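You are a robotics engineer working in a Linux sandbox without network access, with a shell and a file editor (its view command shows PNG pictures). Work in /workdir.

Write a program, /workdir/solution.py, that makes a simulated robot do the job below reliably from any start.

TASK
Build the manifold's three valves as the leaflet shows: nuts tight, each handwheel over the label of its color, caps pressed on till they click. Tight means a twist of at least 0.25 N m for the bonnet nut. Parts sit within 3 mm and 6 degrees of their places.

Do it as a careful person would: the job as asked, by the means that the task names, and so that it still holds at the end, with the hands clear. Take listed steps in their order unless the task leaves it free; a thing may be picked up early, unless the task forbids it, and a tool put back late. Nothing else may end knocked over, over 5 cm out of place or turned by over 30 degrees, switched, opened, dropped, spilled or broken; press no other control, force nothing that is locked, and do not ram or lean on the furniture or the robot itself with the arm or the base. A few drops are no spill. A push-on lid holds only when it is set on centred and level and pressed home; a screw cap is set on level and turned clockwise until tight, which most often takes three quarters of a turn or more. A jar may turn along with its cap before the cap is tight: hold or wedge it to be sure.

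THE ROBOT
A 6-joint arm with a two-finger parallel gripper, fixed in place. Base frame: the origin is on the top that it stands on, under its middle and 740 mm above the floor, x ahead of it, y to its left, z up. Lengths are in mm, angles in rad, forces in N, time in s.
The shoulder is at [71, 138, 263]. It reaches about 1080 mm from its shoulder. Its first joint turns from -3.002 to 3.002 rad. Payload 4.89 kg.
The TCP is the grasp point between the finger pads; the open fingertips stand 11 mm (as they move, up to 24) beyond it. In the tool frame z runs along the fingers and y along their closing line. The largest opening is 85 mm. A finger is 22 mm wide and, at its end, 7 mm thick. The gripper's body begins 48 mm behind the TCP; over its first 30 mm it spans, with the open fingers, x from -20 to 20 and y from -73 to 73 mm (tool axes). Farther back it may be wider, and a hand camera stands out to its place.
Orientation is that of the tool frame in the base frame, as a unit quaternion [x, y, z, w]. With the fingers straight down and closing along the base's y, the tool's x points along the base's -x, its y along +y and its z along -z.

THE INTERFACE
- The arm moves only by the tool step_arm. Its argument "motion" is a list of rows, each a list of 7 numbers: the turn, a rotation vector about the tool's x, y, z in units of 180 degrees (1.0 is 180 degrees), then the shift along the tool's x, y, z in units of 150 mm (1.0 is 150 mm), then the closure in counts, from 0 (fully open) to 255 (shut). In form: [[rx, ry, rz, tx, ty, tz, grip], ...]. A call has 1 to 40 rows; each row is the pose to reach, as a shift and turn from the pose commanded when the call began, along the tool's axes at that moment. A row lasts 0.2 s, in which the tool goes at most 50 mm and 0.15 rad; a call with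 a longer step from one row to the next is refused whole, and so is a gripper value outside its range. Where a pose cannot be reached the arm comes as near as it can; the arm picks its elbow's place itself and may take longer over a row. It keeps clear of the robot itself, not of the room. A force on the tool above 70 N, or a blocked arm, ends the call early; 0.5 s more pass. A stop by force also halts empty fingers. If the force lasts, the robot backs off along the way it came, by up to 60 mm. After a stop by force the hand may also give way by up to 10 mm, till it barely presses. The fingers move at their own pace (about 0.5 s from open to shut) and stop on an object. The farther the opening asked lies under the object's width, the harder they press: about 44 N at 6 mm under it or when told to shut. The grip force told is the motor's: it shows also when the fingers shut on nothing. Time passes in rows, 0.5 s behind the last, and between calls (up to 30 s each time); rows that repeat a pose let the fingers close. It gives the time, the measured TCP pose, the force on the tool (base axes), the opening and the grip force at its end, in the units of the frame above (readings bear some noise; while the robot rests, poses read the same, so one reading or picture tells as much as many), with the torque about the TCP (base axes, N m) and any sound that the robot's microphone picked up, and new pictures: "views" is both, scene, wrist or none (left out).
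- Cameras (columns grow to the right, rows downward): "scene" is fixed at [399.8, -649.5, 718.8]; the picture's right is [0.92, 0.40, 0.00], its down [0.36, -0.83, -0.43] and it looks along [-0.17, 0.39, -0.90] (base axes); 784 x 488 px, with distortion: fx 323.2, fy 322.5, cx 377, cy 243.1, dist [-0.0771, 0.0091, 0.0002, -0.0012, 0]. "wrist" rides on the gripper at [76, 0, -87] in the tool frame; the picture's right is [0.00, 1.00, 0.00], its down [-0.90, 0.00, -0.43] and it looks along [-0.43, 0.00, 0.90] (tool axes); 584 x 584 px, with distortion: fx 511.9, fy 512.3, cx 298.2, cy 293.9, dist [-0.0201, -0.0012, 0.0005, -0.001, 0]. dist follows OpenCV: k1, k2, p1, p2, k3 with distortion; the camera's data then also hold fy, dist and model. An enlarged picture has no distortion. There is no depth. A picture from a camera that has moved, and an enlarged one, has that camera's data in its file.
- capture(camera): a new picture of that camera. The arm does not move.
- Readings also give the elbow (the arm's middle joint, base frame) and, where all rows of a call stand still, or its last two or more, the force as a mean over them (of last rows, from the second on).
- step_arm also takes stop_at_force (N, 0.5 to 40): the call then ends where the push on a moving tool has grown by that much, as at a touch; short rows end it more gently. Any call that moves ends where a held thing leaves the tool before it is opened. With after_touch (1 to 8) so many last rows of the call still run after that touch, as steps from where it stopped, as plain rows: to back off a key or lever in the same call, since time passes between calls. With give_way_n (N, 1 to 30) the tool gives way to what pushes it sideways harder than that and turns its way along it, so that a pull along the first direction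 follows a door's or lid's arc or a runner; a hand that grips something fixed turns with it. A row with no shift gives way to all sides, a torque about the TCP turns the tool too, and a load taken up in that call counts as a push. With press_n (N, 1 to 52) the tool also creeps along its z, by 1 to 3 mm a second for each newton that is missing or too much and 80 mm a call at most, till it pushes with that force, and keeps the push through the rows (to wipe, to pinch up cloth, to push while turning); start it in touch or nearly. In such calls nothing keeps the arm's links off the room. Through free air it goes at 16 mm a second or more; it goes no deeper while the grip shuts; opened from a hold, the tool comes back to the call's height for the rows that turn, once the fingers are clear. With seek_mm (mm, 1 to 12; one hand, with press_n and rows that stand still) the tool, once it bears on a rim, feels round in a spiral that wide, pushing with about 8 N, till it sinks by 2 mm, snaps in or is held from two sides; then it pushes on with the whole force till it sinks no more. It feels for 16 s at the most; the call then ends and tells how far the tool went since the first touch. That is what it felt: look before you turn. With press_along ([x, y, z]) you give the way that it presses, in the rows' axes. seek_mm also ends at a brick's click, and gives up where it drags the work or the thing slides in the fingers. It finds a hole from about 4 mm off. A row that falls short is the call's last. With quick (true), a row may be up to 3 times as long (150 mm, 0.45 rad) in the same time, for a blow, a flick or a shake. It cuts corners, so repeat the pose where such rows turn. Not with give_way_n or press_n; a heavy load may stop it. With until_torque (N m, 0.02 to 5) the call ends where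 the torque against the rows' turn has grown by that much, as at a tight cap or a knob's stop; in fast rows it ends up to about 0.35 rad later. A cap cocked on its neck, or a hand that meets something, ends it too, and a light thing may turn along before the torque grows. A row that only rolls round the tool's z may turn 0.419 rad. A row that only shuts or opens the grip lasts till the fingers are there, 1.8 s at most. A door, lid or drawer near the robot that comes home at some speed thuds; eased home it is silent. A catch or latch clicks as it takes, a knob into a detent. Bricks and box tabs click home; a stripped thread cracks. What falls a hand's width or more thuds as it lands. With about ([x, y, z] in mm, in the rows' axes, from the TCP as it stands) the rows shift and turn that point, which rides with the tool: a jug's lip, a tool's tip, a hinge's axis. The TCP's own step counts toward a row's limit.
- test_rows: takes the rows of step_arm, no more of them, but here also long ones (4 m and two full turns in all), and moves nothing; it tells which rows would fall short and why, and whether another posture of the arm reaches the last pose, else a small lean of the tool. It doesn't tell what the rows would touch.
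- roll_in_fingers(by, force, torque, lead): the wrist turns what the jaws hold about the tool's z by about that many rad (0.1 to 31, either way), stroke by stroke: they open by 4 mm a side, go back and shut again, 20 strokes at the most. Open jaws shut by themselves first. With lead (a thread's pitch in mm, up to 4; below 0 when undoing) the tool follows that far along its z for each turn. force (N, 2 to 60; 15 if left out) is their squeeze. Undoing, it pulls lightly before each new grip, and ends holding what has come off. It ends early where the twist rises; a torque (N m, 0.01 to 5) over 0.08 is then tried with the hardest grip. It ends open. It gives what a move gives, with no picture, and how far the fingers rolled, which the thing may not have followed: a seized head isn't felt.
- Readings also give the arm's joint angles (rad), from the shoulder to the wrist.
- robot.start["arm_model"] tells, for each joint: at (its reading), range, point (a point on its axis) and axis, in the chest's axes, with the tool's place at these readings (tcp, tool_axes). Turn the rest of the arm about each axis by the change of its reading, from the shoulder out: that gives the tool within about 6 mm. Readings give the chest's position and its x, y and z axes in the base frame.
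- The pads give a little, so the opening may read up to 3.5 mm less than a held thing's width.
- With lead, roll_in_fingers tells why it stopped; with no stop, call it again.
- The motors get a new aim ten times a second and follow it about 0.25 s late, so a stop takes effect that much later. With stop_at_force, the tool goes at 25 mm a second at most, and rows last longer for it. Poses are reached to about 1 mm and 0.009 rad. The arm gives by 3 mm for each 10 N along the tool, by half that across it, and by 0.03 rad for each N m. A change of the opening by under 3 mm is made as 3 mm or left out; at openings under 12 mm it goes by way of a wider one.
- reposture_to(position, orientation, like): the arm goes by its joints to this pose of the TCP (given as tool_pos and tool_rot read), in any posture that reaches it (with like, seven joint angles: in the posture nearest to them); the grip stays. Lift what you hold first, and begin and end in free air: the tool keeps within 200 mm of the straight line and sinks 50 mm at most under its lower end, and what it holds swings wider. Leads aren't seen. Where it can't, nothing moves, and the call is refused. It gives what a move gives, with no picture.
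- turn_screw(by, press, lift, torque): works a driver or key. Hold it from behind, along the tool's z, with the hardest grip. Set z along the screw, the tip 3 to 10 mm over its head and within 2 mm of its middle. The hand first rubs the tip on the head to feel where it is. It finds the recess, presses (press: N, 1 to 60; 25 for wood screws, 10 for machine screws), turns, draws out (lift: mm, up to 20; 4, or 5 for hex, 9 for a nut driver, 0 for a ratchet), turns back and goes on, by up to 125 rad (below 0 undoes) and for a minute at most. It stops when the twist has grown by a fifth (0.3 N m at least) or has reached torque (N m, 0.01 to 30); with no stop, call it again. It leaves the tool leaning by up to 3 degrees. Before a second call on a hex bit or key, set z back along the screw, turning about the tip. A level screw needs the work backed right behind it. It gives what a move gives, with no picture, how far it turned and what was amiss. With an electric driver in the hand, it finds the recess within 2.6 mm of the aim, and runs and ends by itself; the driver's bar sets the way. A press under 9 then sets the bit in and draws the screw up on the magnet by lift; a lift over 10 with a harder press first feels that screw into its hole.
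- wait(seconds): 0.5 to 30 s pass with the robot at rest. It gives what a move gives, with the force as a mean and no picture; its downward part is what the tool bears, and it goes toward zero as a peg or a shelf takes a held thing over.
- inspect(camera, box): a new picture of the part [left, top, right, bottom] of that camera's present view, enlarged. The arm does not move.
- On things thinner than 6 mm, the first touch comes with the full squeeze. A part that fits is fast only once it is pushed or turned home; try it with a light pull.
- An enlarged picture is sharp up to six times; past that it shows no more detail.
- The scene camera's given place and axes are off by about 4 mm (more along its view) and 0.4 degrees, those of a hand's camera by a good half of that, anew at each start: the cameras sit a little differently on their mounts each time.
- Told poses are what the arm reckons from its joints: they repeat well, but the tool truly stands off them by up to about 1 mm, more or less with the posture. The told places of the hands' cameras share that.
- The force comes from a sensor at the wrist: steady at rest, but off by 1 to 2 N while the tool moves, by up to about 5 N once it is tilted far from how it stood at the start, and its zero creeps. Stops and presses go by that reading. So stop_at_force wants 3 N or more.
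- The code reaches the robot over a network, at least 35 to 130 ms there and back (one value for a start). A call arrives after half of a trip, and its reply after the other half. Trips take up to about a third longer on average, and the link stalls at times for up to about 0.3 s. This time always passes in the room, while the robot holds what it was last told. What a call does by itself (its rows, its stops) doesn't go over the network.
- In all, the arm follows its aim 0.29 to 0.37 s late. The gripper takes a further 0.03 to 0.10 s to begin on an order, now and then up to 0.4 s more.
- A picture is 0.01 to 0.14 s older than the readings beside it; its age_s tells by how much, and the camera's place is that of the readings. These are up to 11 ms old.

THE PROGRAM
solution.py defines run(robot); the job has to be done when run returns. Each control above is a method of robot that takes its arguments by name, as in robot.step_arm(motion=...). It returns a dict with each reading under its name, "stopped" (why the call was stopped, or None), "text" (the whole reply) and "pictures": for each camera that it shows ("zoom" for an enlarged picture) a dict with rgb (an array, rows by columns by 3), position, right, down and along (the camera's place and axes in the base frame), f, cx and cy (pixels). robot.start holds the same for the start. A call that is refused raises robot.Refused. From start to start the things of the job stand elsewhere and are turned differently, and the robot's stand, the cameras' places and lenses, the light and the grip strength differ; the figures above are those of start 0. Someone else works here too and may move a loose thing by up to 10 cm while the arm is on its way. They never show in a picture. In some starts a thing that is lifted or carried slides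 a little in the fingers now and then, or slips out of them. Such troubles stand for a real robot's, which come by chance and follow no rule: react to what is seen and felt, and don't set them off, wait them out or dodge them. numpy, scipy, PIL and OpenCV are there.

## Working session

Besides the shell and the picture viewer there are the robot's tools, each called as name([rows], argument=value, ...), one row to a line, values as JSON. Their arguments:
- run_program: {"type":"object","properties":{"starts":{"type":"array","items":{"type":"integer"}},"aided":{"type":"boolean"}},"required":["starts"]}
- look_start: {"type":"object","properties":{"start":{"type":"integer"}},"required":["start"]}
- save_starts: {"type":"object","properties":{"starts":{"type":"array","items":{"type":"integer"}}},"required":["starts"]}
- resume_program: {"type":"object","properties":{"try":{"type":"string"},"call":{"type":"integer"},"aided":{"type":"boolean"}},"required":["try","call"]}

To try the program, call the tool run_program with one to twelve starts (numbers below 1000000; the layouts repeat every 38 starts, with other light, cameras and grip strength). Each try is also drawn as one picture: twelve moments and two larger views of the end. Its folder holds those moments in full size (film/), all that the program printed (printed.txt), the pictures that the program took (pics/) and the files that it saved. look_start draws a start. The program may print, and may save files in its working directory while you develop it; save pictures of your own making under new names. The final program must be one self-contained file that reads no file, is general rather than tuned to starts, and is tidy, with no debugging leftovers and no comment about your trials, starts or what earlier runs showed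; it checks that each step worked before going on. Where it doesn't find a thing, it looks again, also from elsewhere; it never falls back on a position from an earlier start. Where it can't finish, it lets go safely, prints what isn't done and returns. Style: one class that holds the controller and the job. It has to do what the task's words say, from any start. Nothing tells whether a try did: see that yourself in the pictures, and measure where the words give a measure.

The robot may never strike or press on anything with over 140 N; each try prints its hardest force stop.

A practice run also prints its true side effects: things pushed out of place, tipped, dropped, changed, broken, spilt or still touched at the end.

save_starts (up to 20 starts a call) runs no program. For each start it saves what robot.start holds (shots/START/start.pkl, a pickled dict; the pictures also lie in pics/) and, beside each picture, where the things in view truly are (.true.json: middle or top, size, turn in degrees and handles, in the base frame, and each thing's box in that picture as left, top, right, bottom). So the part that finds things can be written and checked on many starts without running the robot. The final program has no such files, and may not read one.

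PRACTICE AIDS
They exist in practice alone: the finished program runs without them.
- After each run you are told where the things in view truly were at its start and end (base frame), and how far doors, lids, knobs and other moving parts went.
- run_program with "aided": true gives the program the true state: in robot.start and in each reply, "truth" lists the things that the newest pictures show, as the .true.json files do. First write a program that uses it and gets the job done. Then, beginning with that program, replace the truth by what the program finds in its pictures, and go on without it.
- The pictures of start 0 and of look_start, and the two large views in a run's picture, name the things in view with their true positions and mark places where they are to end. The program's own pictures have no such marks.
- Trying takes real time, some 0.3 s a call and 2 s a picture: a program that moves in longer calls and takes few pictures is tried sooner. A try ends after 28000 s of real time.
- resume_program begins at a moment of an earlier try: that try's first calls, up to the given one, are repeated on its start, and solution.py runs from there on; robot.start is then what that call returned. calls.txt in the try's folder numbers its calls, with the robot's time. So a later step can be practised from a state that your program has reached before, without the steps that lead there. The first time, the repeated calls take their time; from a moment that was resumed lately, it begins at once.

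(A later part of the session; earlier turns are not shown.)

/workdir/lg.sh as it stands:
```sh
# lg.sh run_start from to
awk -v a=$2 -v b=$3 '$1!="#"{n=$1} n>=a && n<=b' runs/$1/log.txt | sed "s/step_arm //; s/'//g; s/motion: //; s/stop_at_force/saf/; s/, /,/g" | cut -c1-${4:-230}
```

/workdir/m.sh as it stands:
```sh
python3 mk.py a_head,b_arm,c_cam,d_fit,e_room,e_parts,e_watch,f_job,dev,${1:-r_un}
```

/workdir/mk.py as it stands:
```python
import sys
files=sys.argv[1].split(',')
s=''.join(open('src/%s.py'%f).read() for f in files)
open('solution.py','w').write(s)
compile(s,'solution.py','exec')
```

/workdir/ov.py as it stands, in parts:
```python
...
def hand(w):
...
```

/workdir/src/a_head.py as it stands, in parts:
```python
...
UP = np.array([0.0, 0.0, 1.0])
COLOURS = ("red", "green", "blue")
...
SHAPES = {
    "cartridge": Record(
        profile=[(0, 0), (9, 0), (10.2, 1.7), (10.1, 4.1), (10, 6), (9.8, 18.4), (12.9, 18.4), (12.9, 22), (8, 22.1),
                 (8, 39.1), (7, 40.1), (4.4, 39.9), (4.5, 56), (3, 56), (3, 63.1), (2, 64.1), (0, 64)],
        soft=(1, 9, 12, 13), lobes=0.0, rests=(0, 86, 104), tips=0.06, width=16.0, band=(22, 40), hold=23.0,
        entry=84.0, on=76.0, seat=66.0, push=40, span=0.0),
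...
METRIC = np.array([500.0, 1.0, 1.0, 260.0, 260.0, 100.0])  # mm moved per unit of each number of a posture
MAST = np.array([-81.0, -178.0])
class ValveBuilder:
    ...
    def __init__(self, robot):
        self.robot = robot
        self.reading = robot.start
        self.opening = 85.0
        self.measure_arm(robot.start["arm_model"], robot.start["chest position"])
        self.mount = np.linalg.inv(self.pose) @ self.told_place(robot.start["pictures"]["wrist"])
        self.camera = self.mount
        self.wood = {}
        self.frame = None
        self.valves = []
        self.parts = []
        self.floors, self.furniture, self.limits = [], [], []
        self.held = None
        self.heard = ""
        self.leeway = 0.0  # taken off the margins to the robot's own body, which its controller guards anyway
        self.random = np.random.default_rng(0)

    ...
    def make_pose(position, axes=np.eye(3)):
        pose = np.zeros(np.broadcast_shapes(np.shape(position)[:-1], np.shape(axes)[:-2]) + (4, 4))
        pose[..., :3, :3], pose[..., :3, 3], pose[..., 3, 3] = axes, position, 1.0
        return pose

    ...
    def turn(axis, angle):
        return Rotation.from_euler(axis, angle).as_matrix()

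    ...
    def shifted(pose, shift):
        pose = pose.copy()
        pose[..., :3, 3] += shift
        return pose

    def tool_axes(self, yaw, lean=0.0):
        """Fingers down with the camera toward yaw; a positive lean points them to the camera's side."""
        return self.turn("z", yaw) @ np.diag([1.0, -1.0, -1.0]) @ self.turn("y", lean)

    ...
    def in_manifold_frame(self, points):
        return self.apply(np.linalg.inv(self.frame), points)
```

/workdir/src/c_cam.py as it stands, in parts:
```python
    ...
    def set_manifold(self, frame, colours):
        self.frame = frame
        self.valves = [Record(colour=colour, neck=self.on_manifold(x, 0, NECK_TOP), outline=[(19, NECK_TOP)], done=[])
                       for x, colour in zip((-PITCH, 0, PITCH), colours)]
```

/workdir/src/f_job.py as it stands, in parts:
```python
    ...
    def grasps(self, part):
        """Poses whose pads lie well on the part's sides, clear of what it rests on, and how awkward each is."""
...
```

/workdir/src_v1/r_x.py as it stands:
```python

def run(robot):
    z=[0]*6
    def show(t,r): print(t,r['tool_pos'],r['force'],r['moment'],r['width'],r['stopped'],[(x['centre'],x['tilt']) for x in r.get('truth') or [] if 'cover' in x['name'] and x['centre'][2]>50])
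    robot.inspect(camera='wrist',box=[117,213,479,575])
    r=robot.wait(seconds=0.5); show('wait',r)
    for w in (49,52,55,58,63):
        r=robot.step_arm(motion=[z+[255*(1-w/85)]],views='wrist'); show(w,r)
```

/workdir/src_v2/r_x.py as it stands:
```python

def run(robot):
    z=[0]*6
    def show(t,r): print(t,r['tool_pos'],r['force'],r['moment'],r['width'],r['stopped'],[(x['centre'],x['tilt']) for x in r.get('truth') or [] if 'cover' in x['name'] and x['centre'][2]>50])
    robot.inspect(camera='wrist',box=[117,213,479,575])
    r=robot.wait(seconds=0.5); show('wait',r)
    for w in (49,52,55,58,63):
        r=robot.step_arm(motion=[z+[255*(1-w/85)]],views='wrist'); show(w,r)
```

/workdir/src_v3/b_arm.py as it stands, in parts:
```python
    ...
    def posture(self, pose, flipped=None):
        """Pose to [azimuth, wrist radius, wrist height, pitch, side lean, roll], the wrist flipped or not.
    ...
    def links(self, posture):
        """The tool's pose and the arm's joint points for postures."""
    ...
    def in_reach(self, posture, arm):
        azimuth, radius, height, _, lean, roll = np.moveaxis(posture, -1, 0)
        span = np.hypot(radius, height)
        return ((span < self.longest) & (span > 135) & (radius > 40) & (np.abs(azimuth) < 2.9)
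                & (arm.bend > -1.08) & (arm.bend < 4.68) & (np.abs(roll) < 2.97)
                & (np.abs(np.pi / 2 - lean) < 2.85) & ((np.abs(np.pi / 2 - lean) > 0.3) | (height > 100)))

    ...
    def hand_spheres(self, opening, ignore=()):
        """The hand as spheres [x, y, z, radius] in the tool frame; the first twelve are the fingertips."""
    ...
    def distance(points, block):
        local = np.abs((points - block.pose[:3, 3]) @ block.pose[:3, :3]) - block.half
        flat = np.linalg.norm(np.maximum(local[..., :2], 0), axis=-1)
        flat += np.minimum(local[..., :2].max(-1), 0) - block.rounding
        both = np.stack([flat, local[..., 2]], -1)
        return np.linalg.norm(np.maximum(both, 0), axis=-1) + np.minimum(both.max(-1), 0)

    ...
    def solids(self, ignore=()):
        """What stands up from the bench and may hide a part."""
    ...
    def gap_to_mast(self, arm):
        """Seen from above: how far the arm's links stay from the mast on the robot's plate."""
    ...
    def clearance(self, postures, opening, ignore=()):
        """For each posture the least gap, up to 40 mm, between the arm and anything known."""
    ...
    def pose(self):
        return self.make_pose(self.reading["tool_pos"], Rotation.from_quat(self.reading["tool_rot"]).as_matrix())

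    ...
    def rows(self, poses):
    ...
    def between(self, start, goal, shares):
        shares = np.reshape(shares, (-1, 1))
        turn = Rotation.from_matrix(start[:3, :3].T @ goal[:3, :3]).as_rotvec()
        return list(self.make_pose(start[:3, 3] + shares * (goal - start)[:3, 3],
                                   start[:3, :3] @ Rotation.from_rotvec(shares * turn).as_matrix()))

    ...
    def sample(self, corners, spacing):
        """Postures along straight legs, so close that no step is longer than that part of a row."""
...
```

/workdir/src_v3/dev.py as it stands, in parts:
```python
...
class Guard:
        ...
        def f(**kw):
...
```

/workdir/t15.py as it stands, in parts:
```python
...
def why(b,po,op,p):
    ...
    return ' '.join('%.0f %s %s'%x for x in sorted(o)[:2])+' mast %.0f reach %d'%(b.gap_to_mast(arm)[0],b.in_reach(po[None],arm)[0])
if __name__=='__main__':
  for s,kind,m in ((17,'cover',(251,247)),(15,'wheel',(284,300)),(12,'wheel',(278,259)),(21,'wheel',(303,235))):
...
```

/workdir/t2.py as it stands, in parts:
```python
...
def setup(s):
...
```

```bash
cd /workdir && cat > t19.py <<'E'
from t15 import *
for s in (18,21,17,15,19):
    b=setup(s); v=b.valves[2]; print(s,v.neck.round(),b.base)
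    for h in (112,155):
        P=b.make_pose([*v.neck[:2],h],b.tool_axes(np.radians(np.arange(0,360,10))))
        for fl in (False,True):
            po=b.posture(P,fl); g=b.clearance(po,31,[v]); i=g.argmax(); print('  ',h,fl,g[i].round(),po[i].round(2).tolist(),why(b,po[i],31,v))
E
python3 t19.py; sh lg.sh 028_start18 0 60 150 | grep -v -E "inspect|examine|identify"; grep -n -i "mast" -r *.py | head
```

```text
18 [  29. -442.   84.] [ 59.8   0.  263.1]
   112 False -5.0 [-1.95, 322.77, 90.97, 0.0, 0.0, 1.19] -5 fore [360, -108, 500] 25 [-7, -19, 19, 4] [5, 0, 32] mast 9 reach 1
   112 True -19.0 [-1.95, 522.73, 90.97, -3.14, 3.14, -1.95] 25 [-7, -19, 19, 4] [5, 0, 32] 33 [-7, 19, 19, 4] [0, 22, 28] mast -11 reach 1
   155 False -1.0 [-1.95, 322.77, 133.97, 0.0, 0.0, 0.85] -1 fore [360, -108, 500] 68 [-7, -19, 19, 4] [5, 0, 32] mast 5 reach 1
   155 True -23.0 [-1.95, 522.73, 133.97, -3.14, 3.14, -1.95] 68 [-7, -19, 19, 4] [5, 0, 32] 74 [7, 19, 19, 4] [0, 0, 42] mast -13 reach 1
21 [   5. -448.   84.] [ 6.000e+01 -1.000e-01  2.631e+02]
   112 False -15.0 [-1.99, 331.25, 90.91, 0.0, 0.0, 1.15] -15 fore [348, -128, 500] 25 [-7, -19, 19, 4] [5, 0, 32] mast -0 reach 1
   112 True -37.0 [-1.99, 531.31, 90.91, -3.14, 3.14, -1.99] 25 [-7, -19, 19, 4] [5, 0, 32] 33 [-7, 19, 19, 4] [0, 22, 28] mast -19 reach 1
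   155 False -11.0 [-1.99, 331.25, 133.91, 0.0, 0.0, -2.52] -11 fore [348, -128, 500] 68 [-7, -19, 19, 4] [5, 0, 32] mast -0 reach 1
   155 True -43.0 [-1.99, 531.31, 133.91, -3.14, 3.14, -1.99] 68 [-7, -19, 19, 4] [5, 0, 32] 74 [7, 19, 19, 4] [0, 0, 42] mast -22 reach 1
17 [  92. -432.   84.] [ 60.1   0.  263.2]
   112 False 24.0 [-1.81, 311.89, 90.89, 0.0, 0.0, 0.98] 24 fore [397, -58, 500] 25 [-7, -19, 19, 4] [5, 0, 32] mast 32 reach 1
   112 True 25.0 [-1.81, 511.95, 90.89, -3.14, 3.14, 0.81] 25 [-7, -19, 19, 4] [5, 0, 32] 33 [0, -19, 19, 4] [0, 22, 28] mast 19 reach 1
   155 False 27.0 [-1.81, 311.89, 133.89, 0.0, 0.0, 1.33] 27 fore [397, -58, 500] 68 [-7, -19, 19, 4] [5, 0, 32] mast 28 reach 1
   155 True 36.0 [-1.81, 511.95, 133.89, -3.14, 3.14, 0.81] 68 [-7, -19, 19, 4] [5, 0, 32] 72 [-7, -19, 19, 4] [0, 0, 42] mast 17 reach 1
15 [  93. -441.   84.] [ 6.000e+01 -1.000e-01  2.629e+02]
   112 False 25.0 [-1.8, 321.3, 91.16, 0.0, 0.0, 1.34] 25 [-7, -19, 19, 4] [5, 0, 32] 25 fore [404, -61, 500] mast 31 reach 1
   112 True 25.0 [-1.8, 521.26, 91.16, -3.14, 3.14, -1.8] 25 [-7, -19, 19, 4] [5, 0, 32] 33 [-7, 19, 19, 4] [0, 22, 28] mast 22 reach 1
   155 False 27.0 [-1.8, 321.3, 134.16, 0.0, 0.0, 1.34] 27 fore [404, -61, 500] 68 [-7, -19, 19, 4] [5, 0, 32] mast 35 reach 1
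   155 True 38.0 [-1.8, 521.26, 134.16, -3.14, 3.14, -1.8] 68 [-7, -19, 19, 4] [5, 0, 32] 74 [7, 19, 19, 4] [0, 0, 42] mast 18 reach 1
19 [ 104. -389.   84.] [ 60.    0.  263.1]
   112 False 23.0 [-1.81, 267.56, 90.93, 0.0, 0.0, 1.33] 23 w1 [375, -21, 500] 25 [-7, -19, 19, 4] [5, 0, 32] mast 13 reach 1
   112 True 25.0 [-1.81, 467.48, 90.93, -3.14, 3.14, -1.81] 25 [-7, -19, 19, 4] [5, 0, 32] 33 [-7, 19, 19, 4] [0, 22, 28] mast 17 reach 1
   155 False 23.0 [-1.81, 267.56, 133.93, 0.0, 0.0, 1.33] 23 w1 [375, -21, 500] 68 [-7, -19, 19, 4] [5, 0, 32] mast 11 reach 1
   155 True 37.0 [-1.81, 467.48, 133.93, -3.14, 3.14, -1.81] 68 [-7, -19, 19, 4] [5, 0, 32] 74 [7, 19, 19, 4] [0, 0, 42] mast 17 reach 1
# {tool_pos: [346.3,-364.6,328.5],tool_rot: [-0.002,1.0,-0.001,0.0],width: 85.1,joint angles: [-1.199,-0.073,0.0,1.946,1.874,1.571,-1.203],chest posit
1 test_rows {4}  every row is in reach
2 {8,views: wrist} 2.4 [125.0,-504.3,389.4] [0.5,-0.6,0.5] [0.06,0.05,-0.07] 85.1 0.1 
3 test_rows {5}  every row is in reach
4 {10,views: wrist} 5.3 [122.4,-336.0,356.2] [0.6,-1.9,0.4] [0.14,0.07,-0.11] 85.1 0.0 
5 test_rows {4}  every row is in reach
6 {9,views: wrist} 24.4 [25.5,-613.1,389.7] [0.6,-0.6,0.3] [0.06,0.1,-0.04] 85.1 0.1 
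7 test_rows {5}  every row is in reach
8 {10,views: wrist} 27.2 [218.9,-838.2,389.8] [0.2,0.4,0.5] [-0.08,0.01,-0.01] 85.1 0.1 
9 test_rows {4}  every row is in reach
10 {9,views: wrist} 29.8 [413.1,-609.8,389.4] [0.2,-0.8,0.4] [0.07,0.01,-0.07] 85.1 0.0 
11 test_rows {4}  every row is in reach
12 {8,views: wrist} 32.3 [229.8,-428.2,389.8] [0.7,-0.7,0.1] [0.07,0.07,-0.09] 85.1 0.2 
13 test_rows {3}  every row is in reach
14 {7} 36.1 [89.6,-512.9,209.4] [1.0,0.2,0.1] [-0.02,0.16,0.0] 85.1 0.0 
15 {2} 37.3 [89.8,-512.7,209.5] [1.1,0.2,-0.5] [-0.03,0.17,-0.01] 85.1 0.0 
18 test_rows {13}  every row is in reach
19 {18} 41.8 [89.1,-512.4,210.6] [0.3,-0.6,-0.9] [0.08,0.04,0.0] 85.1 0.0 
20 {8} 44.1 [89.1,-512.5,210.1] [0.1,-0.2,-0.6] [0.03,0.04,0.0] 85.1 0.1 
21 {2} 45.3 [89.2,-513.5,210.1] [0.1,0.1,-0.1] [-0.02,0.03,-0.01] 85.1 0.1 
24 test_rows {2}  every row is in reach
25 {4} 47.0 [89.4,-511.9,119.8] [-0.4,-0.2,-0.3] [0.03,-0.04,0.0] 85.1 0.1 
26 {2} 48.1 [89.8,-513.8,119.6] [-0.4,-0.4,0.0] [0.05,-0.04,0.0] 85.1 0.1 
28 test_rows {13}  every row is in reach
29 {18} 52.6 [89.3,-513.0,120.4] [0.3,0.0,0.1] [0.0,0.06,-0.02] 85.1 0.1 
30 {8} 54.9 [89.2,-512.9,119.7] [-0.1,-0.1,-0.1] [0.02,0.0,-0.01] 85.1 0.1 
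31 {2} 56.0 [89.2,-512.9,119.7] [-0.1,-0.2,-0.3] [0.03,0.01,0.0] 85.1 0.0 
33 test_rows {2}  every row is in reach
34 {5} 57.9 [157.8,-579.1,120.5] [0.0,0.4,-0.9] [-0.07,0.01,-0.01] 85.1 0.1 
35 {2} 59.0 [156.5,-579.7,120.7] [0.0,0.3,-0.8] [-0.05,0.02,-0.01] 85.1 0.0 
37 test_rows {13}  every row is in reach
38 {18} 63.5 [156.6,-579.5,120.3] [0.4,-0.2,-0.2] [0.04,0.08,-0.01] 85.1 0.1 
39 {8} 65.8 [157.1,-579.7,119.6] [-0.3,-0.4,-0.5] [0.05,-0.02,0.0] 85.1 0.0 
40 {2} 67.0 [157.0,-579.7,119.6] [0.3,-0.5,-0.1] [0.07,0.05,0.0] 85.1 0.1 
# calibration [0.06,1.74,2.6,1.12,-0.95,0.25,-0.0,-0.19,-0.79,-0.03,-0.59,0.12,-0.43] [-0.03,-0.12,0.2,-0.11,-0.06,0.29,0.02,0.21,-0.04,-0.22,-0.21,-0
# necks [[156.73,-580.4,84.0],[89.31,-513.43,84.0],[21.89,-446.5,84.0]]
# calibration [0.05,1.77,2.49,1.17,-0.93,0.24,-0.01,0.0,-0.0,0.01,-0.01,0.01,0.0] [-0.08,-0.06,0.2,-0.11,-0.06,0.21,-0.05,0.16,0.09,-0.18,-0.12,-0.04,
# necks [[156.73,-580.4,83.99],[89.32,-513.44,83.99],[21.89,-446.5,83.99]]
42 test_rows {9}  every row is in reach
43 {18,views: wrist} 74.3 [52.8,-378.4,358.1] [-0.1,-1.5,-1.1] [0.28,0.08,-0.05] 85.1 0.1 
50 test_rows {3}  every row is in reach
51 {7,views: wrist} 108.0 [20.0,-625.2,391.8] [0.0,-1.6,0.5] [0.18,0.02,-0.08] 85.1 0.0 
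58 test_rows {6}  every row is in reach
59 {12,views: wrist} 114.3 [221.4,-844.0,392.5] [0.0,-0.5,-0.1] [-0.01,0.01,-0.05] 85.1 0.0 
solution.py:79:MAST = np.array([-81.0, -178.0])
solution.py:247:                  self.column(MAST, 26 - self.leeway, 1000), self.column(MAST, 42 - self.leeway, 115)] + self.furniture
solution.py:262:    def gap_to_mast(self, arm):
solution.py:263:        """Seen from above: how far the arm's links stay from the mast on the robot's plate."""
solution.py:271:            limb, mast = (b - a)[..., :2], MAST - a[..., :2]
solution.py:272:            part = np.clip((limb * mast).sum(-1) / ((limb * limb).sum(-1) + 1e-9), 0, 1)
solution.py:273:            gaps.append(np.linalg.norm(mast - part[..., None] * limb, axis=-1) - radius)
solution.py:288:        gap = np.where(self.in_reach(flat, arm), np.minimum(gap, 2 * (self.gap_to_mast(arm) + self.leeway) + 2), -1000.0)
t15.py:10:    return ' '.join('%.0f %s %s'%x for x in sorted(o)[:2])+' mast %.0f reach %d'%(b.gap_to_mast(arm)[0],b.in_reach(po[None],arm)[0])
t2.py:43:    print(s,N,'mast',b.in_manifold_frame([*MAST,0])[:2].round().astype(int).tolist(),'; '.join(out),flush=True)
```

```bash
cd /workdir && sh lg.sh 028_start17 258 335 260 | grep -v -E "inspect|examine|identify" | grep -E "^#|test_rows" | head -40; grep -h "fall short" runs/028_*/log.txt | cut -c1-330 | head -12; cat src/r_x.py
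```

```text
258 test_rows {26}  would fall short: row 23,24,25,26 (row 23: the arm would meet the robots body; short by 12.0 mm and 0.07 rad; no clear posture reaches the last pose from here; it does with the tool turned by [0.209,-0.07,0.14] rad about the base axes)
# station 12.0 [-2.65,311.5,-96.16,0.35,0.86,-1.12] 42.0 [-0.55,-6.7,27.5]
259 test_rows {26}  would fall short: row 15,16,17,18,19,20,21,22,23,24,25,26 (row 15: the arm would meet the robots body; short by 11.0 mm and 0.052 rad; no clear posture reaches the last pose from here)
# station 12.0 [-2.59,300.5,-93.15,0.49,0.71,-0.89] 48.0 [2.61,-8.66,29.97]
260 test_rows {20}  would fall short: row 6,12,13,14,15,16,17,18,19,20 (row 6: the arm would meet the robots body; short by 7.0 mm and 0.052 rad; no clear posture reaches the last pose from here)
# NOWAY cover [-192.52,-497.79,0.2]
261 test_rows {7}  every row is in reach
# pick cover [-228.23,-409.3,0.2] 1.0
# station 0.0 [-2.05,320.71,-88.46,0.4,-0.76,-2.12] 48.0 [29.61,-2.59,26.77]
266 test_rows {7}  every row is in reach
# SETDOWN 0 0.84
274 test_rows {16}  every row is in reach
# hold cover [0.54,-0.1,-0.0,0.0,0.59,0.85] [-0.16,-0.06,0.43,1.01,0.64,0.9]
# still
283 test_rows {3}  every row is in reach
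# pick cover [445.8,-524.09,0.2] 1.0
# station 0.0 [-1.14,536.74,77.63,0.0,0.0,-1.14] 0.0 [0.0,0.0,75.0]
287 test_rows {4}  every row is in reach
294 test_rows {9}  every row is in reach
# hold cover [0.22,-0.0,-0.0,0.0,0.56,0.81] [0.01,0.0,0.27,0.07,0.56,0.81]
# still
# lowered [0.15,0.48,75.2]
# height cover 0.55
# pick cover [-192.52,-497.79,0.2] 1.0
# station 12.0 [-2.65,317.94,-90.94,0.3,0.88,-1.19] 42.0 [-2.35,-6.86,27.5]
306 test_rows {24}  would fall short: row 13,14,20,21,22,23,24 (row 13: the arm would meet the robots body; short by 6.0 mm and 0.0 rad; no clear posture reaches the last pose from here)
# station 12.0 [-2.65,317.94,-90.94,0.3,0.88,1.95] 42.0 [-2.35,-6.86,27.5]
# station 12.0 [-2.58,296.21,-96.62,0.53,0.69,2.31] 48.0 [4.51,-8.31,29.97]
307 test_rows {27}  would fall short: row 9,10,11,12,13,14,15,16,17,18,19,20,21,22,23,24,25,26,27 (row 9: the arm would meet the robots body; short by 34.0 mm and 0.105 rad; no clear posture reaches the last pose from here; it does with the tool turned by [0.2
# station 12.0 [-2.61,293.65,-91.64,0.47,0.72,-0.92] 48.0 [1.06,0.12,30.0]
308 test_rows {23}  would fall short: row 21,22,23 (row 21: the arm would meet the robots body; short by 4.0 mm and 0.017 rad; no clear posture reaches the last pose from here)
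309 test_rows {21}  would fall short: row 9,10,11,12,13,14,15,16,17,18,19,20,21 (row 9: the arm would meet the robots body; short by 5.0 mm and 0.035 rad; no clear posture reaches the last pose from here)
# NOWAY cover [-192.52,-497.79,0.2]
310 test_rows {7}  every row is in reach
# pick cover [-192.52,-497.79,0.2] 1.0
# station 12.0 [-2.65,317.94,-90.94,0.3,0.88,-1.19] 42.0 [-2.35,-6.86,27.5]
314 test_rows {19}  would fall short: row 12,16,17,18,19 (row 12: the arm would meet the robots body; short by 17.0 mm and 0.122 rad; no clear posture reaches the last pose from here)
315 test_rows {21}  would fall short: row 6,7,18,19,20,21 (row 6: the arm would meet the robots body; short by 24.0 mm and 0.052 rad; no clear posture reaches the last pose from here)
# station 12.0 [-2.65,317.94,-90.94,0.3,0.88,1.95] 42.0 [-2.35,-6.86,27.5]
316 test_rows {32}  would fall short: row 27,28,29,30,31,32 (row 27: the arm would meet the robots body; short by 15.0 mm and 0.244 rad; no clear posture reaches the last pose from here)
257 test_rows {'motion': 27}  would fall short: row 24, 25, 26, 27 (row 24: the arm would meet the robot's body; short by 14.0 mm and 0.157 rad; no clear posture reaches the last pose from here; it does with the tool turned by [0.209, -0.07, 0.14] rad about the base axes)
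258 test_rows {'motion': 26}  would fall short: row 23, 24, 25, 26 (row 23: the arm would meet the robot's body; short by 12.0 mm and 0.07 rad; no clear posture reaches the last pose from here; it does with the tool turned by [0.209, -0.07, 0.14] rad about the base axes)
259 test_rows {'motion': 26}  would fall short: row 15, 16, 17, 18, 19, 20, 21, 22, 23, 24, 25, 26 (row 15: the arm would meet the robot's body; short by 11.0 mm and 0.052 rad; no clear posture reaches the last pose from here)
260 test_rows {'motion': 20}  would fall short: row 6, 12, 13, 14, 15, 16, 17, 18, 19, 20 (row 6: the arm would meet the robot's body; short by 7.0 mm and 0.052 rad; no clear posture reaches the last pose from here)
306 test_rows {'motion': 24}  would fall short: row 13, 14, 20, 21, 22, 23, 24 (row 13: the arm would meet the robot's body; short by 6.0 mm and 0.0 rad; no clear posture reaches the last pose from here)
307 test_rows {'motion': 27}  would fall short: row 9, 10, 11, 12, 13, 14, 15, 16, 17, 18, 19, 20, 21, 22, 23, 24, 25, 26, 27 (row 9: the arm would meet the robot's body; short by 34.0 mm and 0.105 rad; no clear posture reaches the last pose from here; it does with the tool turned by [0.209, -0.07, 0.14] rad about the base axes)
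308 test_rows {'motion': 23}  would fall short: row 21, 22, 23 (row 21: the arm would meet the robot's body; short by 4.0 mm and 0.017 rad; no clear posture reaches the last pose from here)
309 test_rows {'motion': 21}  would fall short: row 9, 10, 11, 12, 13, 14, 15, 16, 17, 18, 19, 20, 21 (row 9: the arm would meet the robot's body; short by 5.0 mm and 0.035 rad; no clear posture reaches the last pose from here)
314 test_rows {'motion': 19}  would fall short: row 12, 16, 17, 18, 19 (row 12: the arm would meet the robot's body; short by 17.0 mm and 0.122 rad; no clear posture reaches the last pose from here)
315 test_rows {'motion': 21}  would fall short: row 6, 7, 18, 19, 20, 21 (row 6: the arm would meet the robot's body; short by 24.0 mm and 0.052 rad; no clear posture reaches the last pose from here)
316 test_rows {'motion': 32}  would fall short: row 27, 28, 29, 30, 31, 32 (row 27: the arm would meet the robot's body; short by 15.0 mm and 0.244 rad; no clear posture reaches the last pose from here)
317 test_rows {'motion': 25}  would fall short: row 11, 12, 13, 14, 15, 16, 17, 18, 19, 20, 21, 22, 23, 24, 25 (row 11: the arm would meet the robot's body; short by 25.0 mm and 0.087 rad; no clear posture reaches the last pose from here)

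class Dev(ValveBuilder):
    def __init__(s,robot):
        s.robot=robot; s.reading=robot.start; s.opening=0.0; s.heard=''
def run(robot):
    b=Dev(robot); P=b.pose; top=b.make_pose([159.15,-512.99,176],P[:3,:3]); 
    def say(t): r=b.reading; print(t,r['time_s'],r['tool_pos'],r['force'],r['width'],(r['stopped'] or '')[:60])
    for k in range(5):
        b.send([b.shifted(b.pose,1.5*i*UP) for i in range(1,3)]); say('slow')
    b.line(top,rest=1); say('fast')
```

View /workdir/shots/17/pics/000_scene.png

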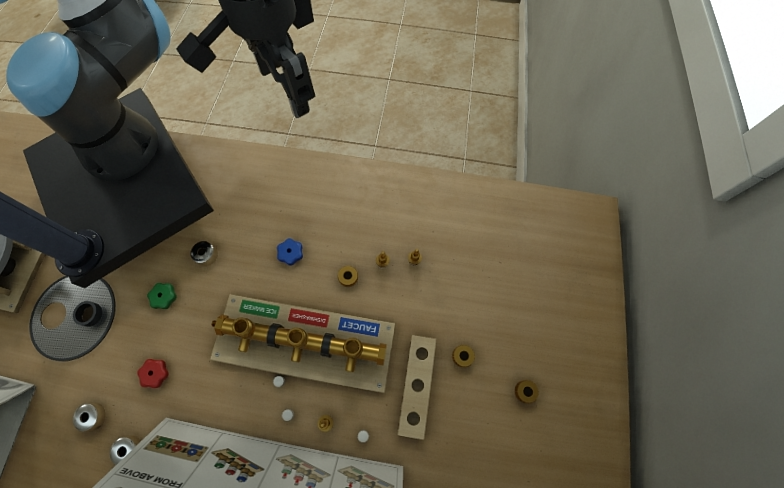

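```bash
cd /workdir && cat > src/r_x.py <<'E'

class Dev(ValveBuilder):
    def note(s,*a): pass
def run(robot):
    b=Dev(robot); m=robot.start['arm_model']; print(m['range'],m['at'])
    def test(P):
        L=b.between(b.pose,b.shifted(P,300*UP),np.linspace(.1,1,10))+[P]
        try: return robot.test_rows(motion=b.rows(L))['text'][-230:]
        except robot.Refused as e: return str(e)[:200]
    for xy in ((-193,-497),(-308,-466),(-228,-409),(-110,-470)):
        for yaw in (0,120,240):
            t=test(b.make_pose([*xy,24],b.tool_axes(np.radians(yaw)))); print(xy,yaw,t[t.find('rad;'):])
    for yaw in (0,120,240):
        P=b.make_pose([-193,-497,330],b.tool_axes(np.radians(yaw)))
        try:
            r=robot.reposture_to(position=P[:3,3].tolist(),orientation=Rotation.from_matrix(P[:3,:3]).as_quat().tolist()); print(r['text']); break
        except robot.Refused as e: print('REF',e)
E
sh m.sh r_x
```

```text
(no output)
```

run_program(starts=[17])

```text
start 17: the program ran to its end; ended at 1 s after 15 calls; force stops 0; side effects: none; picture: runs/029_start17/film.png
truly, at the start (base frame, mm): valve cartridge middle [119.0, -652.0, 32.0], turned 80.0 degrees; chrome cover middle [-193.0, -497.0, 11.0], turned 10.0 degrees; blue handwheel middle [229.0, -347.0, 8.0], turned -119.0 degrees; valve cartridge middle [366.0, -471.0, 32.0], turned -113.0 degrees; chrome cover middle [-229.0, -409.0, 11.0], turned -27.0 degrees; red handwheel middle [-98.0, -404.0, 8.0], turned 141.0 degrees; valve cartridge middle [420.0, -503.0, 32.0], turned 4.0 degrees; chrome cover middle [85.0, -251.0, 11.0], turned -104.0 degrees; green handwheel middle [-23.0, -281.0, 8.0], turned 22.0 degrees; bonnet nut middle [295.0, -456.0, 8.0], turned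 150.0 degrees; stem cap middle [159.0, -706.0, 8.0], turned 10.0 degrees; bonnet nut middle [434.0, -816.0, 8.0], turned -125.0 degrees; stem cap middle [87.0, -547.0, 8.0], turned -100.0 degrees; bonnet nut middle [381.0, -701.0, 8.0], turned -179.0 degrees; stem cap middle [71.0, -604.0, 8.0], turned 126.0 degrees
truly, at the end (base frame, mm): valve cartridge middle [119.0, -652.0, 32.0], turned 80.0 degrees; chrome cover middle [-193.0, -497.0, 11.0], turned 10.0 degrees; blue handwheel middle [229.0, -347.0, 8.0], turned -119.0 degrees; valve cartridge middle [366.0, -471.0, 32.0], turned -113.0 degrees; chrome cover middle [-229.0, -409.0, 11.0], turned -27.0 degrees; red handwheel middle [-98.0, -404.0, 8.0], turned 141.0 degrees; valve cartridge middle [420.0, -503.0, 32.0], turned 4.0 degrees; chrome cover middle [85.0, -251.0, 11.0], turned -104.0 degrees; green handwheel middle [-23.0, -281.0, 8.0], turned 22.0 degrees; bonnet nut middle [295.0, -456.0, 8.0], turned 150.0 degrees; stem cap middle [159.0, -706.0, 8.0], turned 10.0 degrees; bonnet nut middle [434.0, -816.0, 8.0], turned -125.0 degrees; stem cap middle [87.0, -547.0, 8.0], turned -100.0 degrees; bonnet nut middle [381.0, -701.0, 8.0], turned -179.0 degrees; stem cap middle [71.0, -604.0, 8.0], turned 126.0 degrees
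[[-2.96706, 2.96706], [-1.65806, 1.95477], [0.0, 0.0], [0.03491, 2.86234], [-1.15192, 4.76475], [-2.96706, 2.96706], [-3.05433, 3.05433]] [-1.14319, -0.26407, 0.0, 2.09335, 1.82928, 1.5708, -1.14337]
(-193, -497) 0 rad; no clear posture reaches the last pose from here)
(-193, -497) 120 rad; no clear posture reaches the last pose from here)
(-193, -497) 240 rad; another posture of the arm reaches the last pose)
(-308, -466) 0 rad; no clear posture reaches the last pose from here)
(-308, -466) 120 rad; no clear posture reaches the last pose from here)
(-308, -466) 240 rad; another posture of the arm reaches the last pose)
(-228, -409) 0 rad; no clear posture reaches the last pose from here)
(-228, -409) 120 rad; no clear posture reaches the last pose from here)
(-228, -409) 240 rad; no clear posture reaches the last pose from here; it does with the tool turned by [-0.122, -0.227, 0.0] rad about the base axes)
(-110, -470) 0 rad; no clear posture reaches the last pose from here; it does with the tool turned by [0.0, 0.524, 0.0] rad about the base axes)
(-110, -470) 120 rad; no clear posture reaches the last pose from here; it does with the tool turned by [0.14, 0.506, 0.0] rad about the base axes)
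(-110, -470) 240 rad; no clear posture reaches the last pose from here; it does with the tool turned by [0.122, 0.227, 0.0] rad about the base axes)
REF it found no way there; nothing moved
REF it found no way there; nothing moved
REF it found no way there; nothing moved
```

```bash
cd /workdir && python3 - <<'E'
def sub(f,a,b):
    s=open(f).read(); assert s.count(a)==1,(f,a,s.count(a)); open(f,'w').write(s.replace(a,b))
E
cat > t20.py <<'E'
from t15 import *
def truth(s,run):
    b=setup(s)
    for l in open('runs/%s_start%d/log.txt'%(run,s)):
        if l.startswith('# necks'): N=np.array(ast.literal_eval(l[8:]))
    a=N[2]-N[0]; f=b.make_pose([*N[1,:2],0],b.turn('z',np.arctan2(a[1],a[0]))); T=f@np.linalg.inv(b.frame)
    for bl in b.floors+b.limits+b.furniture[3:]: bl.pose=T@bl.pose
    b.set_manifold(f,COLOURS); return b
if __name__=='__main__':
  for s,kind,m in ((17,'cover',(251,247)),(21,'wheel',(303,235))):
    b=truth(s,'028'); p=min(b.parts,key=lambda p:np.linalg.norm(b.in_manifold_frame(p.pose[:3,3])[:2]-m)); print(s,b.in_manifold_frame(p.pose[:3,3]).round(),b.in_manifold_frame(b.furniture[2].pose[:3,3]).round())
    b.parts=[q for q in b.parts if q is p or list(SHAPES).index(q.kind)>list(SHAPES).index(kind)]
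    poses,awk=b.grasps(p); op=SHAPES[kind].width+10; lean=np.degrees(np.arccos(np.clip(-poses[:,2,2],-1,1)))
    for fl in (False,True):
        po=b.posture(poses,fl); g=b.clearance(po,op,[p])
        for lo in range(0,70,12):
            i=np.argmax(np.where((lean>=lo-1)&(lean<lo+11),g,-1e4)); print(fl,round(lean[i]),g[i].round(),po[i].round(2).tolist(),why(b,po[i],op,p))
E
python3 t20.py; sh lg.sh 028_start21 238 760 170 | grep -E "^# [A-Z]{4}|^# pick|^# station|fall short" | cut -c1-150 | head -90
```

```text
17 [260. 238.   0.] [  9. 258.   0.]
False 6 -111.0 [-2.24, 452.79, 4.68, -0.02, -0.1, -1.36] -18 [0, 0, -120, 42] [9, 236, 134] 25 [0, 0, -242, 42] [9, 332, 134] mast -57 reach 1
False 18 -69.0 [-2.16, 480.14, 4.46, -0.12, -0.29, -1.19] -37 [0, 0, -120, 42] [9, 236, 134] 14 [0, 0, -265, 42] [9, 332, 134] mast -35 reach 1
False 30 -27.0 [-2.1, 390.68, -59.33, 0.32, -0.42, 0.88] -27 [0, 0, -92, 42] [9, 236, 134] 13 [7, 32, 15, 4] [9, 258, 0] mast -13 reach 1
False 42 -3.0 [-2.51, 292.58, -112.08, 0.58, 0.48, -0.62] -3 w2 [407, -67, 58] -0 [-6, 46, -33, 15] [9, 236, 134] mast 1 reach 1
False 48 -10.0 [-2.64, 306.25, -110.4, 0.34, 0.78, -1.1] -8 w2 [407, -67, 58] 0 w2 [407, -67, 500] mast -6 reach 1
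False 60 -22.0 [-2.03, 323.96, -199.81, 0.94, -0.57, -2.76] -22 [0, -51, -66, 21] [9, 236, 134] -18 floor  mast 25 reach 1
True 6 -12.0 [-2.28, 614.53, 12.94, -3.04, 3.15, 0.08] -12 w2 [0, 888, 500] -12 w2 [9, 332, 134] mast -1 reach 1
True 12 -18.0 [-2.34, 599.79, 13.77, -2.99, 3.0, 2.38] -16 w1 [688, 247, 134] -16 w1 [688, 343, 134] mast -10 reach 1
True 30 -15.0 [-2.51, 562.33, -11.62, -2.98, 2.64, -1.25] -12 w1 [688, 247, 134] -9 [85, 0, -102, 28] [9, 236, 134] mast -9 reach 1
True 36 -8.0 [-2.56, 548.6, -25.27, -2.98, 2.53, -1.29] -8 w1 [688, 247, 134] 6 w2 [688, 343, 134] mast -4 reach 1
True 54 -13.0 [-1.97, 524.07, -37.42, -2.5, 3.89, -2.4] -13 [0, 0, -92, 42] [9, 236, 134] -13 floor  mast 31 reach 1
True 60 -12.0 [-1.94, 514.07, -52.55, -2.41, 3.98, 0.69] -12 [0, 0, -92, 42] [9, 236, 134] 10 [-7, -32, 15, 4] [9, 258, 0] mast 41 reach 1
21 [312. 248.   0.] [  9. 282.   0.]
False 6 -103.0 [-2.46, 501.23, 11.71, -0.1, -0.01, -0.11] 18 [0, 52, -66, 21] [9, 260, 134] 42 floor  mast -52 reach 1
False 18 -62.0 [-2.45, 557.48, 23.02, -0.31, -0.03, -0.09] 18 [0, 0, -265, 42] [0, 888, 500] 24 [0, 52, -66, 21] [9, 260, 134] mast -32 reach 1
False 30 -15.0 [-2.55, 588.93, 18.84, -0.49, 0.2, 0.36] -13 [0, 0, -265, 42] [0, 888, 500] 28 w1 [688, 247, 134] mast -9 reach 1
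False 42 16.0 [-2.48, 334.84, -125.0, 0.73, 0.02, -0.02] 16 floor  17 [0, 52, -66, 21] [9, 260, 134] mast 9 reach 1
False 48 2.0 [-2.52, 317.86, -150.61, 0.83, 0.12, -0.11] 2 floor  2 w1 [389, -276, 88] mast 19 reach 1
False 60 -21.0 [-2.24, 356.92, -201.25, 0.95, -0.54, -2.79] -21 w1 [466, 35, 20] -20 floor  mast 43 reach 1
True 6 -27.0 [-2.47, 655.51, 11.7, -3.04, 3.13, -0.11] -33 w1 [688, 247, 134] -32 w1 [688, 343, 134] mast 22 reach 1
True 18 6.0 [-2.39, 626.44, 17.03, -2.89, 3.33, 0.64] 7 w2 [9, 260, 134] 8 w2 [9, 356, 134] mast 2 reach 1
True 24 4.0 [-2.61, 594.05, 8.79, -2.89, 2.8, 2.24] 19 w1 [688, 247, 134] 24 w2 [688, 343, 134] mast 1 reach 1
True 42 3.0 [-2.23, 593.23, -14.46, -2.69, 3.74, 0.86] 3 [0, 0, -92, 42] [9, 260, 134] 15 w2 [9, 356, 134] mast 5 reach 1
True 48 -1.0 [-2.19, 584.43, -27.44, -2.63, 3.84, 0.85] -1 [0, 0, -92, 42] [9, 260, 134] 28 floor  mast 11 reach 1
True 60 -7.0 [-2.15, 541.95, -51.05, -2.38, 3.95, 0.65] -7 [0, -52, -66, 21] [9, 260, 134] 19 floor  mast 11 reach 1
# RETRY
# pick nut [0.22,-593.12,0.0] 1.0
# station 0.0 [-1.87,508.9,86.3,-0.08,-0.06,-0.64] 6.0 [2.68,-7.37,74.59]
# pick nut [403.18,-706.77,0.0] 1.0
# station 0.0 [-1.29,674.05,79.24,0.0,0.0,0.54] 0.0 [0.0,0.0,75.0]
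# MISGRIP 0.0
# pick nut [307.81,-828.73,0.0] 1.0
# station 0.0 [-1.44,754.42,79.24,0.0,0.0,0.05] 0.0 [0.0,0.0,75.0]
# SLID
# pick cover [-40.67,-331.21,0.2] 1.0
# station 0.0 [-1.92,508.05,31.33,-3.36,3.5,2.13] 24.0 [19.61,-23.37,68.52]
# pick cover [-104.59,-394.89,0.2] 1.0
# station 0.0 [-1.98,553.63,43.98,-3.23,3.55,1.79] 24.0 [24.99,-17.5,68.52]
# RETRY
# DROPPED [270.1,-562.9,297.0]
# pick cover [11.85,-254.24,0.2] 1.0
# station 0.0 [-1.77,353.29,57.12,-0.63,-0.41,-0.5] 42.0 [21.21,-45.48,55.74]
# SETDOWN 1 0.74
# pick cover [310.59,-459.08,0.2] 1.0
# station 0.0 [-1.33,405.44,77.65,0.0,0.0,-0.02] 0.0 [0.0,0.0,75.0]
# pick wheel [-217.29,-396.19,0.0] 1.0
# station 0.0 [-2.58,609.12,5.74,-3.39,2.95,-2.49] 18.0 [-12.28,1.43,38.04]
# station 0.0 [-2.04,310.56,-85.46,0.36,-0.77,-2.07] 48.0 [29.53,-3.44,26.77]
# SETDOWN 0 0.84
# pick wheel [309.45,-460.78,-0.0] 1.0
# station 0.0 [-1.33,406.43,77.2,0.0,0.0,-1.49] 0.0 [0.0,0.0,75.0]
# pick cap [26.26,-622.68,0.0] 1.0
# station 0.0 [-1.84,508.9,80.21,0.0,0.0,-1.32] 0.0 [0.0,0.0,75.0]
# MOVED cap [26.26,-622.68,0.0]
# pick cap [26.84,-622.98,0.0] 1.0
# station 0.0 [-1.84,509.17,80.21,0.0,0.0,-1.32] 0.0 [0.0,0.0,75.0]
# REPLAN cap [26.84,-622.98,0.0] [6.46,-621.55,9.05] 0.0
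# pick cap [6.46,-621.55,9.05] 0.0
# NOWAY cap [6.46,-621.55,9.05]
# pick cap [26.57,-623.02,0.0] 1.0
# station 0.0 [-1.84,509.23,80.21,0.0,0.0,-1.4] 0.0 [0.0,0.0,75.0]
# MOVED cap [26.57,-623.02,0.0]
# pick cap [26.83,-622.99,0.0] 1.0
# station 0.0 [-1.84,509.18,80.21,0.0,0.0,-1.4] 0.0 [0.0,0.0,75.0]
# MOVED cap [26.83,-622.99,0.0]
# pick cap [27.07,-622.97,0.0] 1.0
# station 0.0 [-1.84,509.14,80.21,0.0,0.0,-1.4] 0.0 [0.0,0.0,75.0]
# MOVED cap [27.07,-622.97,0.0]
# pick cap [26.63,-622.87,0.0] 1.0
# station 0.0 [-1.84,509.07,80.21,0.0,0.0,-1.4] 0.0 [0.0,0.0,75.0]
# MOVED cap [26.63,-622.87,0.0]
# pick cap [26.86,-622.9,0.0] 1.0
# station 0.0 [-1.84,509.09,80.21,0.0,0.0,-1.4] 0.0 [0.0,0.0,75.0]
# MOVED cap [26.86,-622.9,0.0]
# pick cap [26.91,-622.99,0.0] 1.0
# station 0.0 [-1.84,509.18,80.21,0.0,0.0,-1.4] 0.0 [0.0,0.0,75.0]
# MOVED cap [26.91,-622.99,0.0]
# pick cap [26.93,-623.02,0.0] 1.0
# station 0.0 [-1.84,509.21,80.21,0.0,0.0,-1.4] 0.0 [0.0,0.0,75.0]
# MOVED cap [26.93,-623.02,0.0]
# pick cap [27.0,-622.99,0.0] 1.0
# station 0.0 [-1.84,509.17,80.21,0.0,0.0,-1.4] 0.0 [0.0,0.0,75.0]
# MOVED cap [27.0,-622.99,0.0]
# pick cap [26.96,-623.22,0.0] 1.0
# station 0.0 [-1.84,509.41,80.21,0.0,0.0,-1.4] 0.0 [0.0,0.0,75.0]
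# MOVED cap [26.96,-623.22,0.0]
# pick cap [26.98,-622.98,0.0] 1.0
# station 0.0 [-1.84,509.16,80.21,0.0,0.0,-1.4] 0.0 [0.0,0.0,75.0]
# MOVED cap [26.98,-622.98,0.0]
# pick cap [26.78,-622.96,0.0] 1.0
# station 0.0 [-1.84,509.16,80.21,0.0,0.0,-1.4] 0.0 [0.0,0.0,75.0]
# MOVED cap [26.78,-622.96,0.0]
# pick cap [27.09,-622.79,0.0] 1.0
# station 0.0 [-1.84,508.96,80.21,0.0,0.0,-1.4] 0.0 [0.0,0.0,75.0]
# MOVED cap [27.09,-622.79,0.0]
# pick cap [26.98,-623.01,0.0] 1.0
# station 0.0 [-1.84,509.19,80.21,0.0,0.0,-1.4] 0.0 [0.0,0.0,75.0]
# MOVED cap [26.98,-623.01,0.0]
# pick cap [26.74,-623.11,0.0] 1.0
# station 0.0 [-1.84,509.31,80.21,0.0,0.0,-1.4] 0.0 [0.0,0.0,75.0]
# MOVED cap [26.74,-623.11,0.0]
# pick cap [26.97,-623.08,0.0] 1.0
# station 0.0 [-1.84,509.27,80.21,0.0,0.0,-1.4] 0.0 [0.0,0.0,75.0]
# MOVED cap [26.97,-623.08,0.0]
# pick cap [27.06,-623.13,0.0] 1.0
# station 0.0 [-1.84,509.31,80.21,0.0,0.0,-1.4] 0.0 [0.0,0.0,75.0]
# MOVED cap [27.06,-623.13,0.0]
# pick cap [26.75,-623.05,0.0] 1.0
# station 0.0 [-1.84,509.24,80.21,0.0,0.0,-1.4] 0.0 [0.0,0.0,75.0]
# MOVED cap [26.75,-623.05,0.0]
# pick cap [27.02,-623.03,0.0] 1.0
# station 0.0 [-1.84,509.21,80.21,0.0,0.0,-1.4] 0.0 [0.0,0.0,75.0]
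# MOVED cap [27.02,-623.03,0.0]
# pick cap [26.94,-623.03,0.0] 1.0
# station 0.0 [-1.84,509.22,80.21,0.0,0.0,-1.4] 0.0 [0.0,0.0,75.0]
```

```bash
cd /workdir && cat > src/r_x.py <<'E'

import re
class Dev(ValveBuilder):
    def note(s,*a): pass
    def gap(s,P):
        arm=s.links(P); hand=s.hand_spheres(s.opening); pts=hand[:,:3]@np.swapaxes(arm.pose[:,:3,:3],1,2)+arm.pose[:,None,:3,3]
        A=[arm.wrist1+o*arm.across for o in(-13,55,125)]+[arm.wrist2+o*arm.link for o in(-10,50,110)]
        pts=np.concatenate([pts,np.stack(A,1)],1); R=np.r_[hand[:,3],[40]*6]
        g=np.minimum(s.gap_to_mast(arm),(np.linalg.norm(pts[...,:2]-MAST,axis=-1)-R-36).min(1))
        for bl in s.solids()[:3]: g=np.minimum(g,(s.distance(pts,bl)-R).min(1))
        return np.where(s.in_reach(P,arm)&(arm.pose[:,2,3]>5),g,-99)
def run(robot):
    b=Dev(robot); b.opening=85.; rng=np.random.default_rng(int(abs(robot.start['tool_pos'][0]*10))); S=b.posture(b.pose); out=[]
    while len(out)<350:
        Q=rng.uniform([-2.7,150,-200,-.8,-.9,-2.6],[-1.5,750,330,1.1,.9,2.6])
        g=b.gap(Q[None])[0]
        if not 18<g<32: continue
        G=(b.gap(Q+np.diag(3/METRIC))-g)/3
        if np.abs(G).max()>3: continue
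        d=-G/np.linalg.norm(G)+.25*rng.normal(size=6); slope=-d@G
        if slope<.2: continue
        fine=Q+np.arange(0,25)[:,None]*3/slope*d/METRIC
        ok=b.in_reach(fine,b.links(fine)); fine=fine[:ok.cumprod().sum()]
        if len(fine)<18: continue
        E=np.r_[S[0],720,max(Q[2],60),Q[3:]]; F=np.r_[max(Q[0],-2.5),E[1:]]
        c=next((c for c in([S,Q],[S,E,F,Q]) if b.gap(b.sample(c,.5)).min()>14),None)
        if c is None: continue
        way=next((w for w in(b.sample(c,sp) for sp in(2,3,4,5)) if len(w)+len(fine)<=41),None)
        if way is None: continue
        P=np.vstack([way,fine[1:]])
        try: t=robot.test_rows(motion=b.rows(b.links(P).pose))['text']
        except robot.Refused as e: continue
        out.append((P,len(way),t))
    _pickle.dump((robot.start['arm_model'],robot.start['chest position'],out),open('rays.pkl','wb'))
E
sh m.sh r_x
```

```text
(no output)
```

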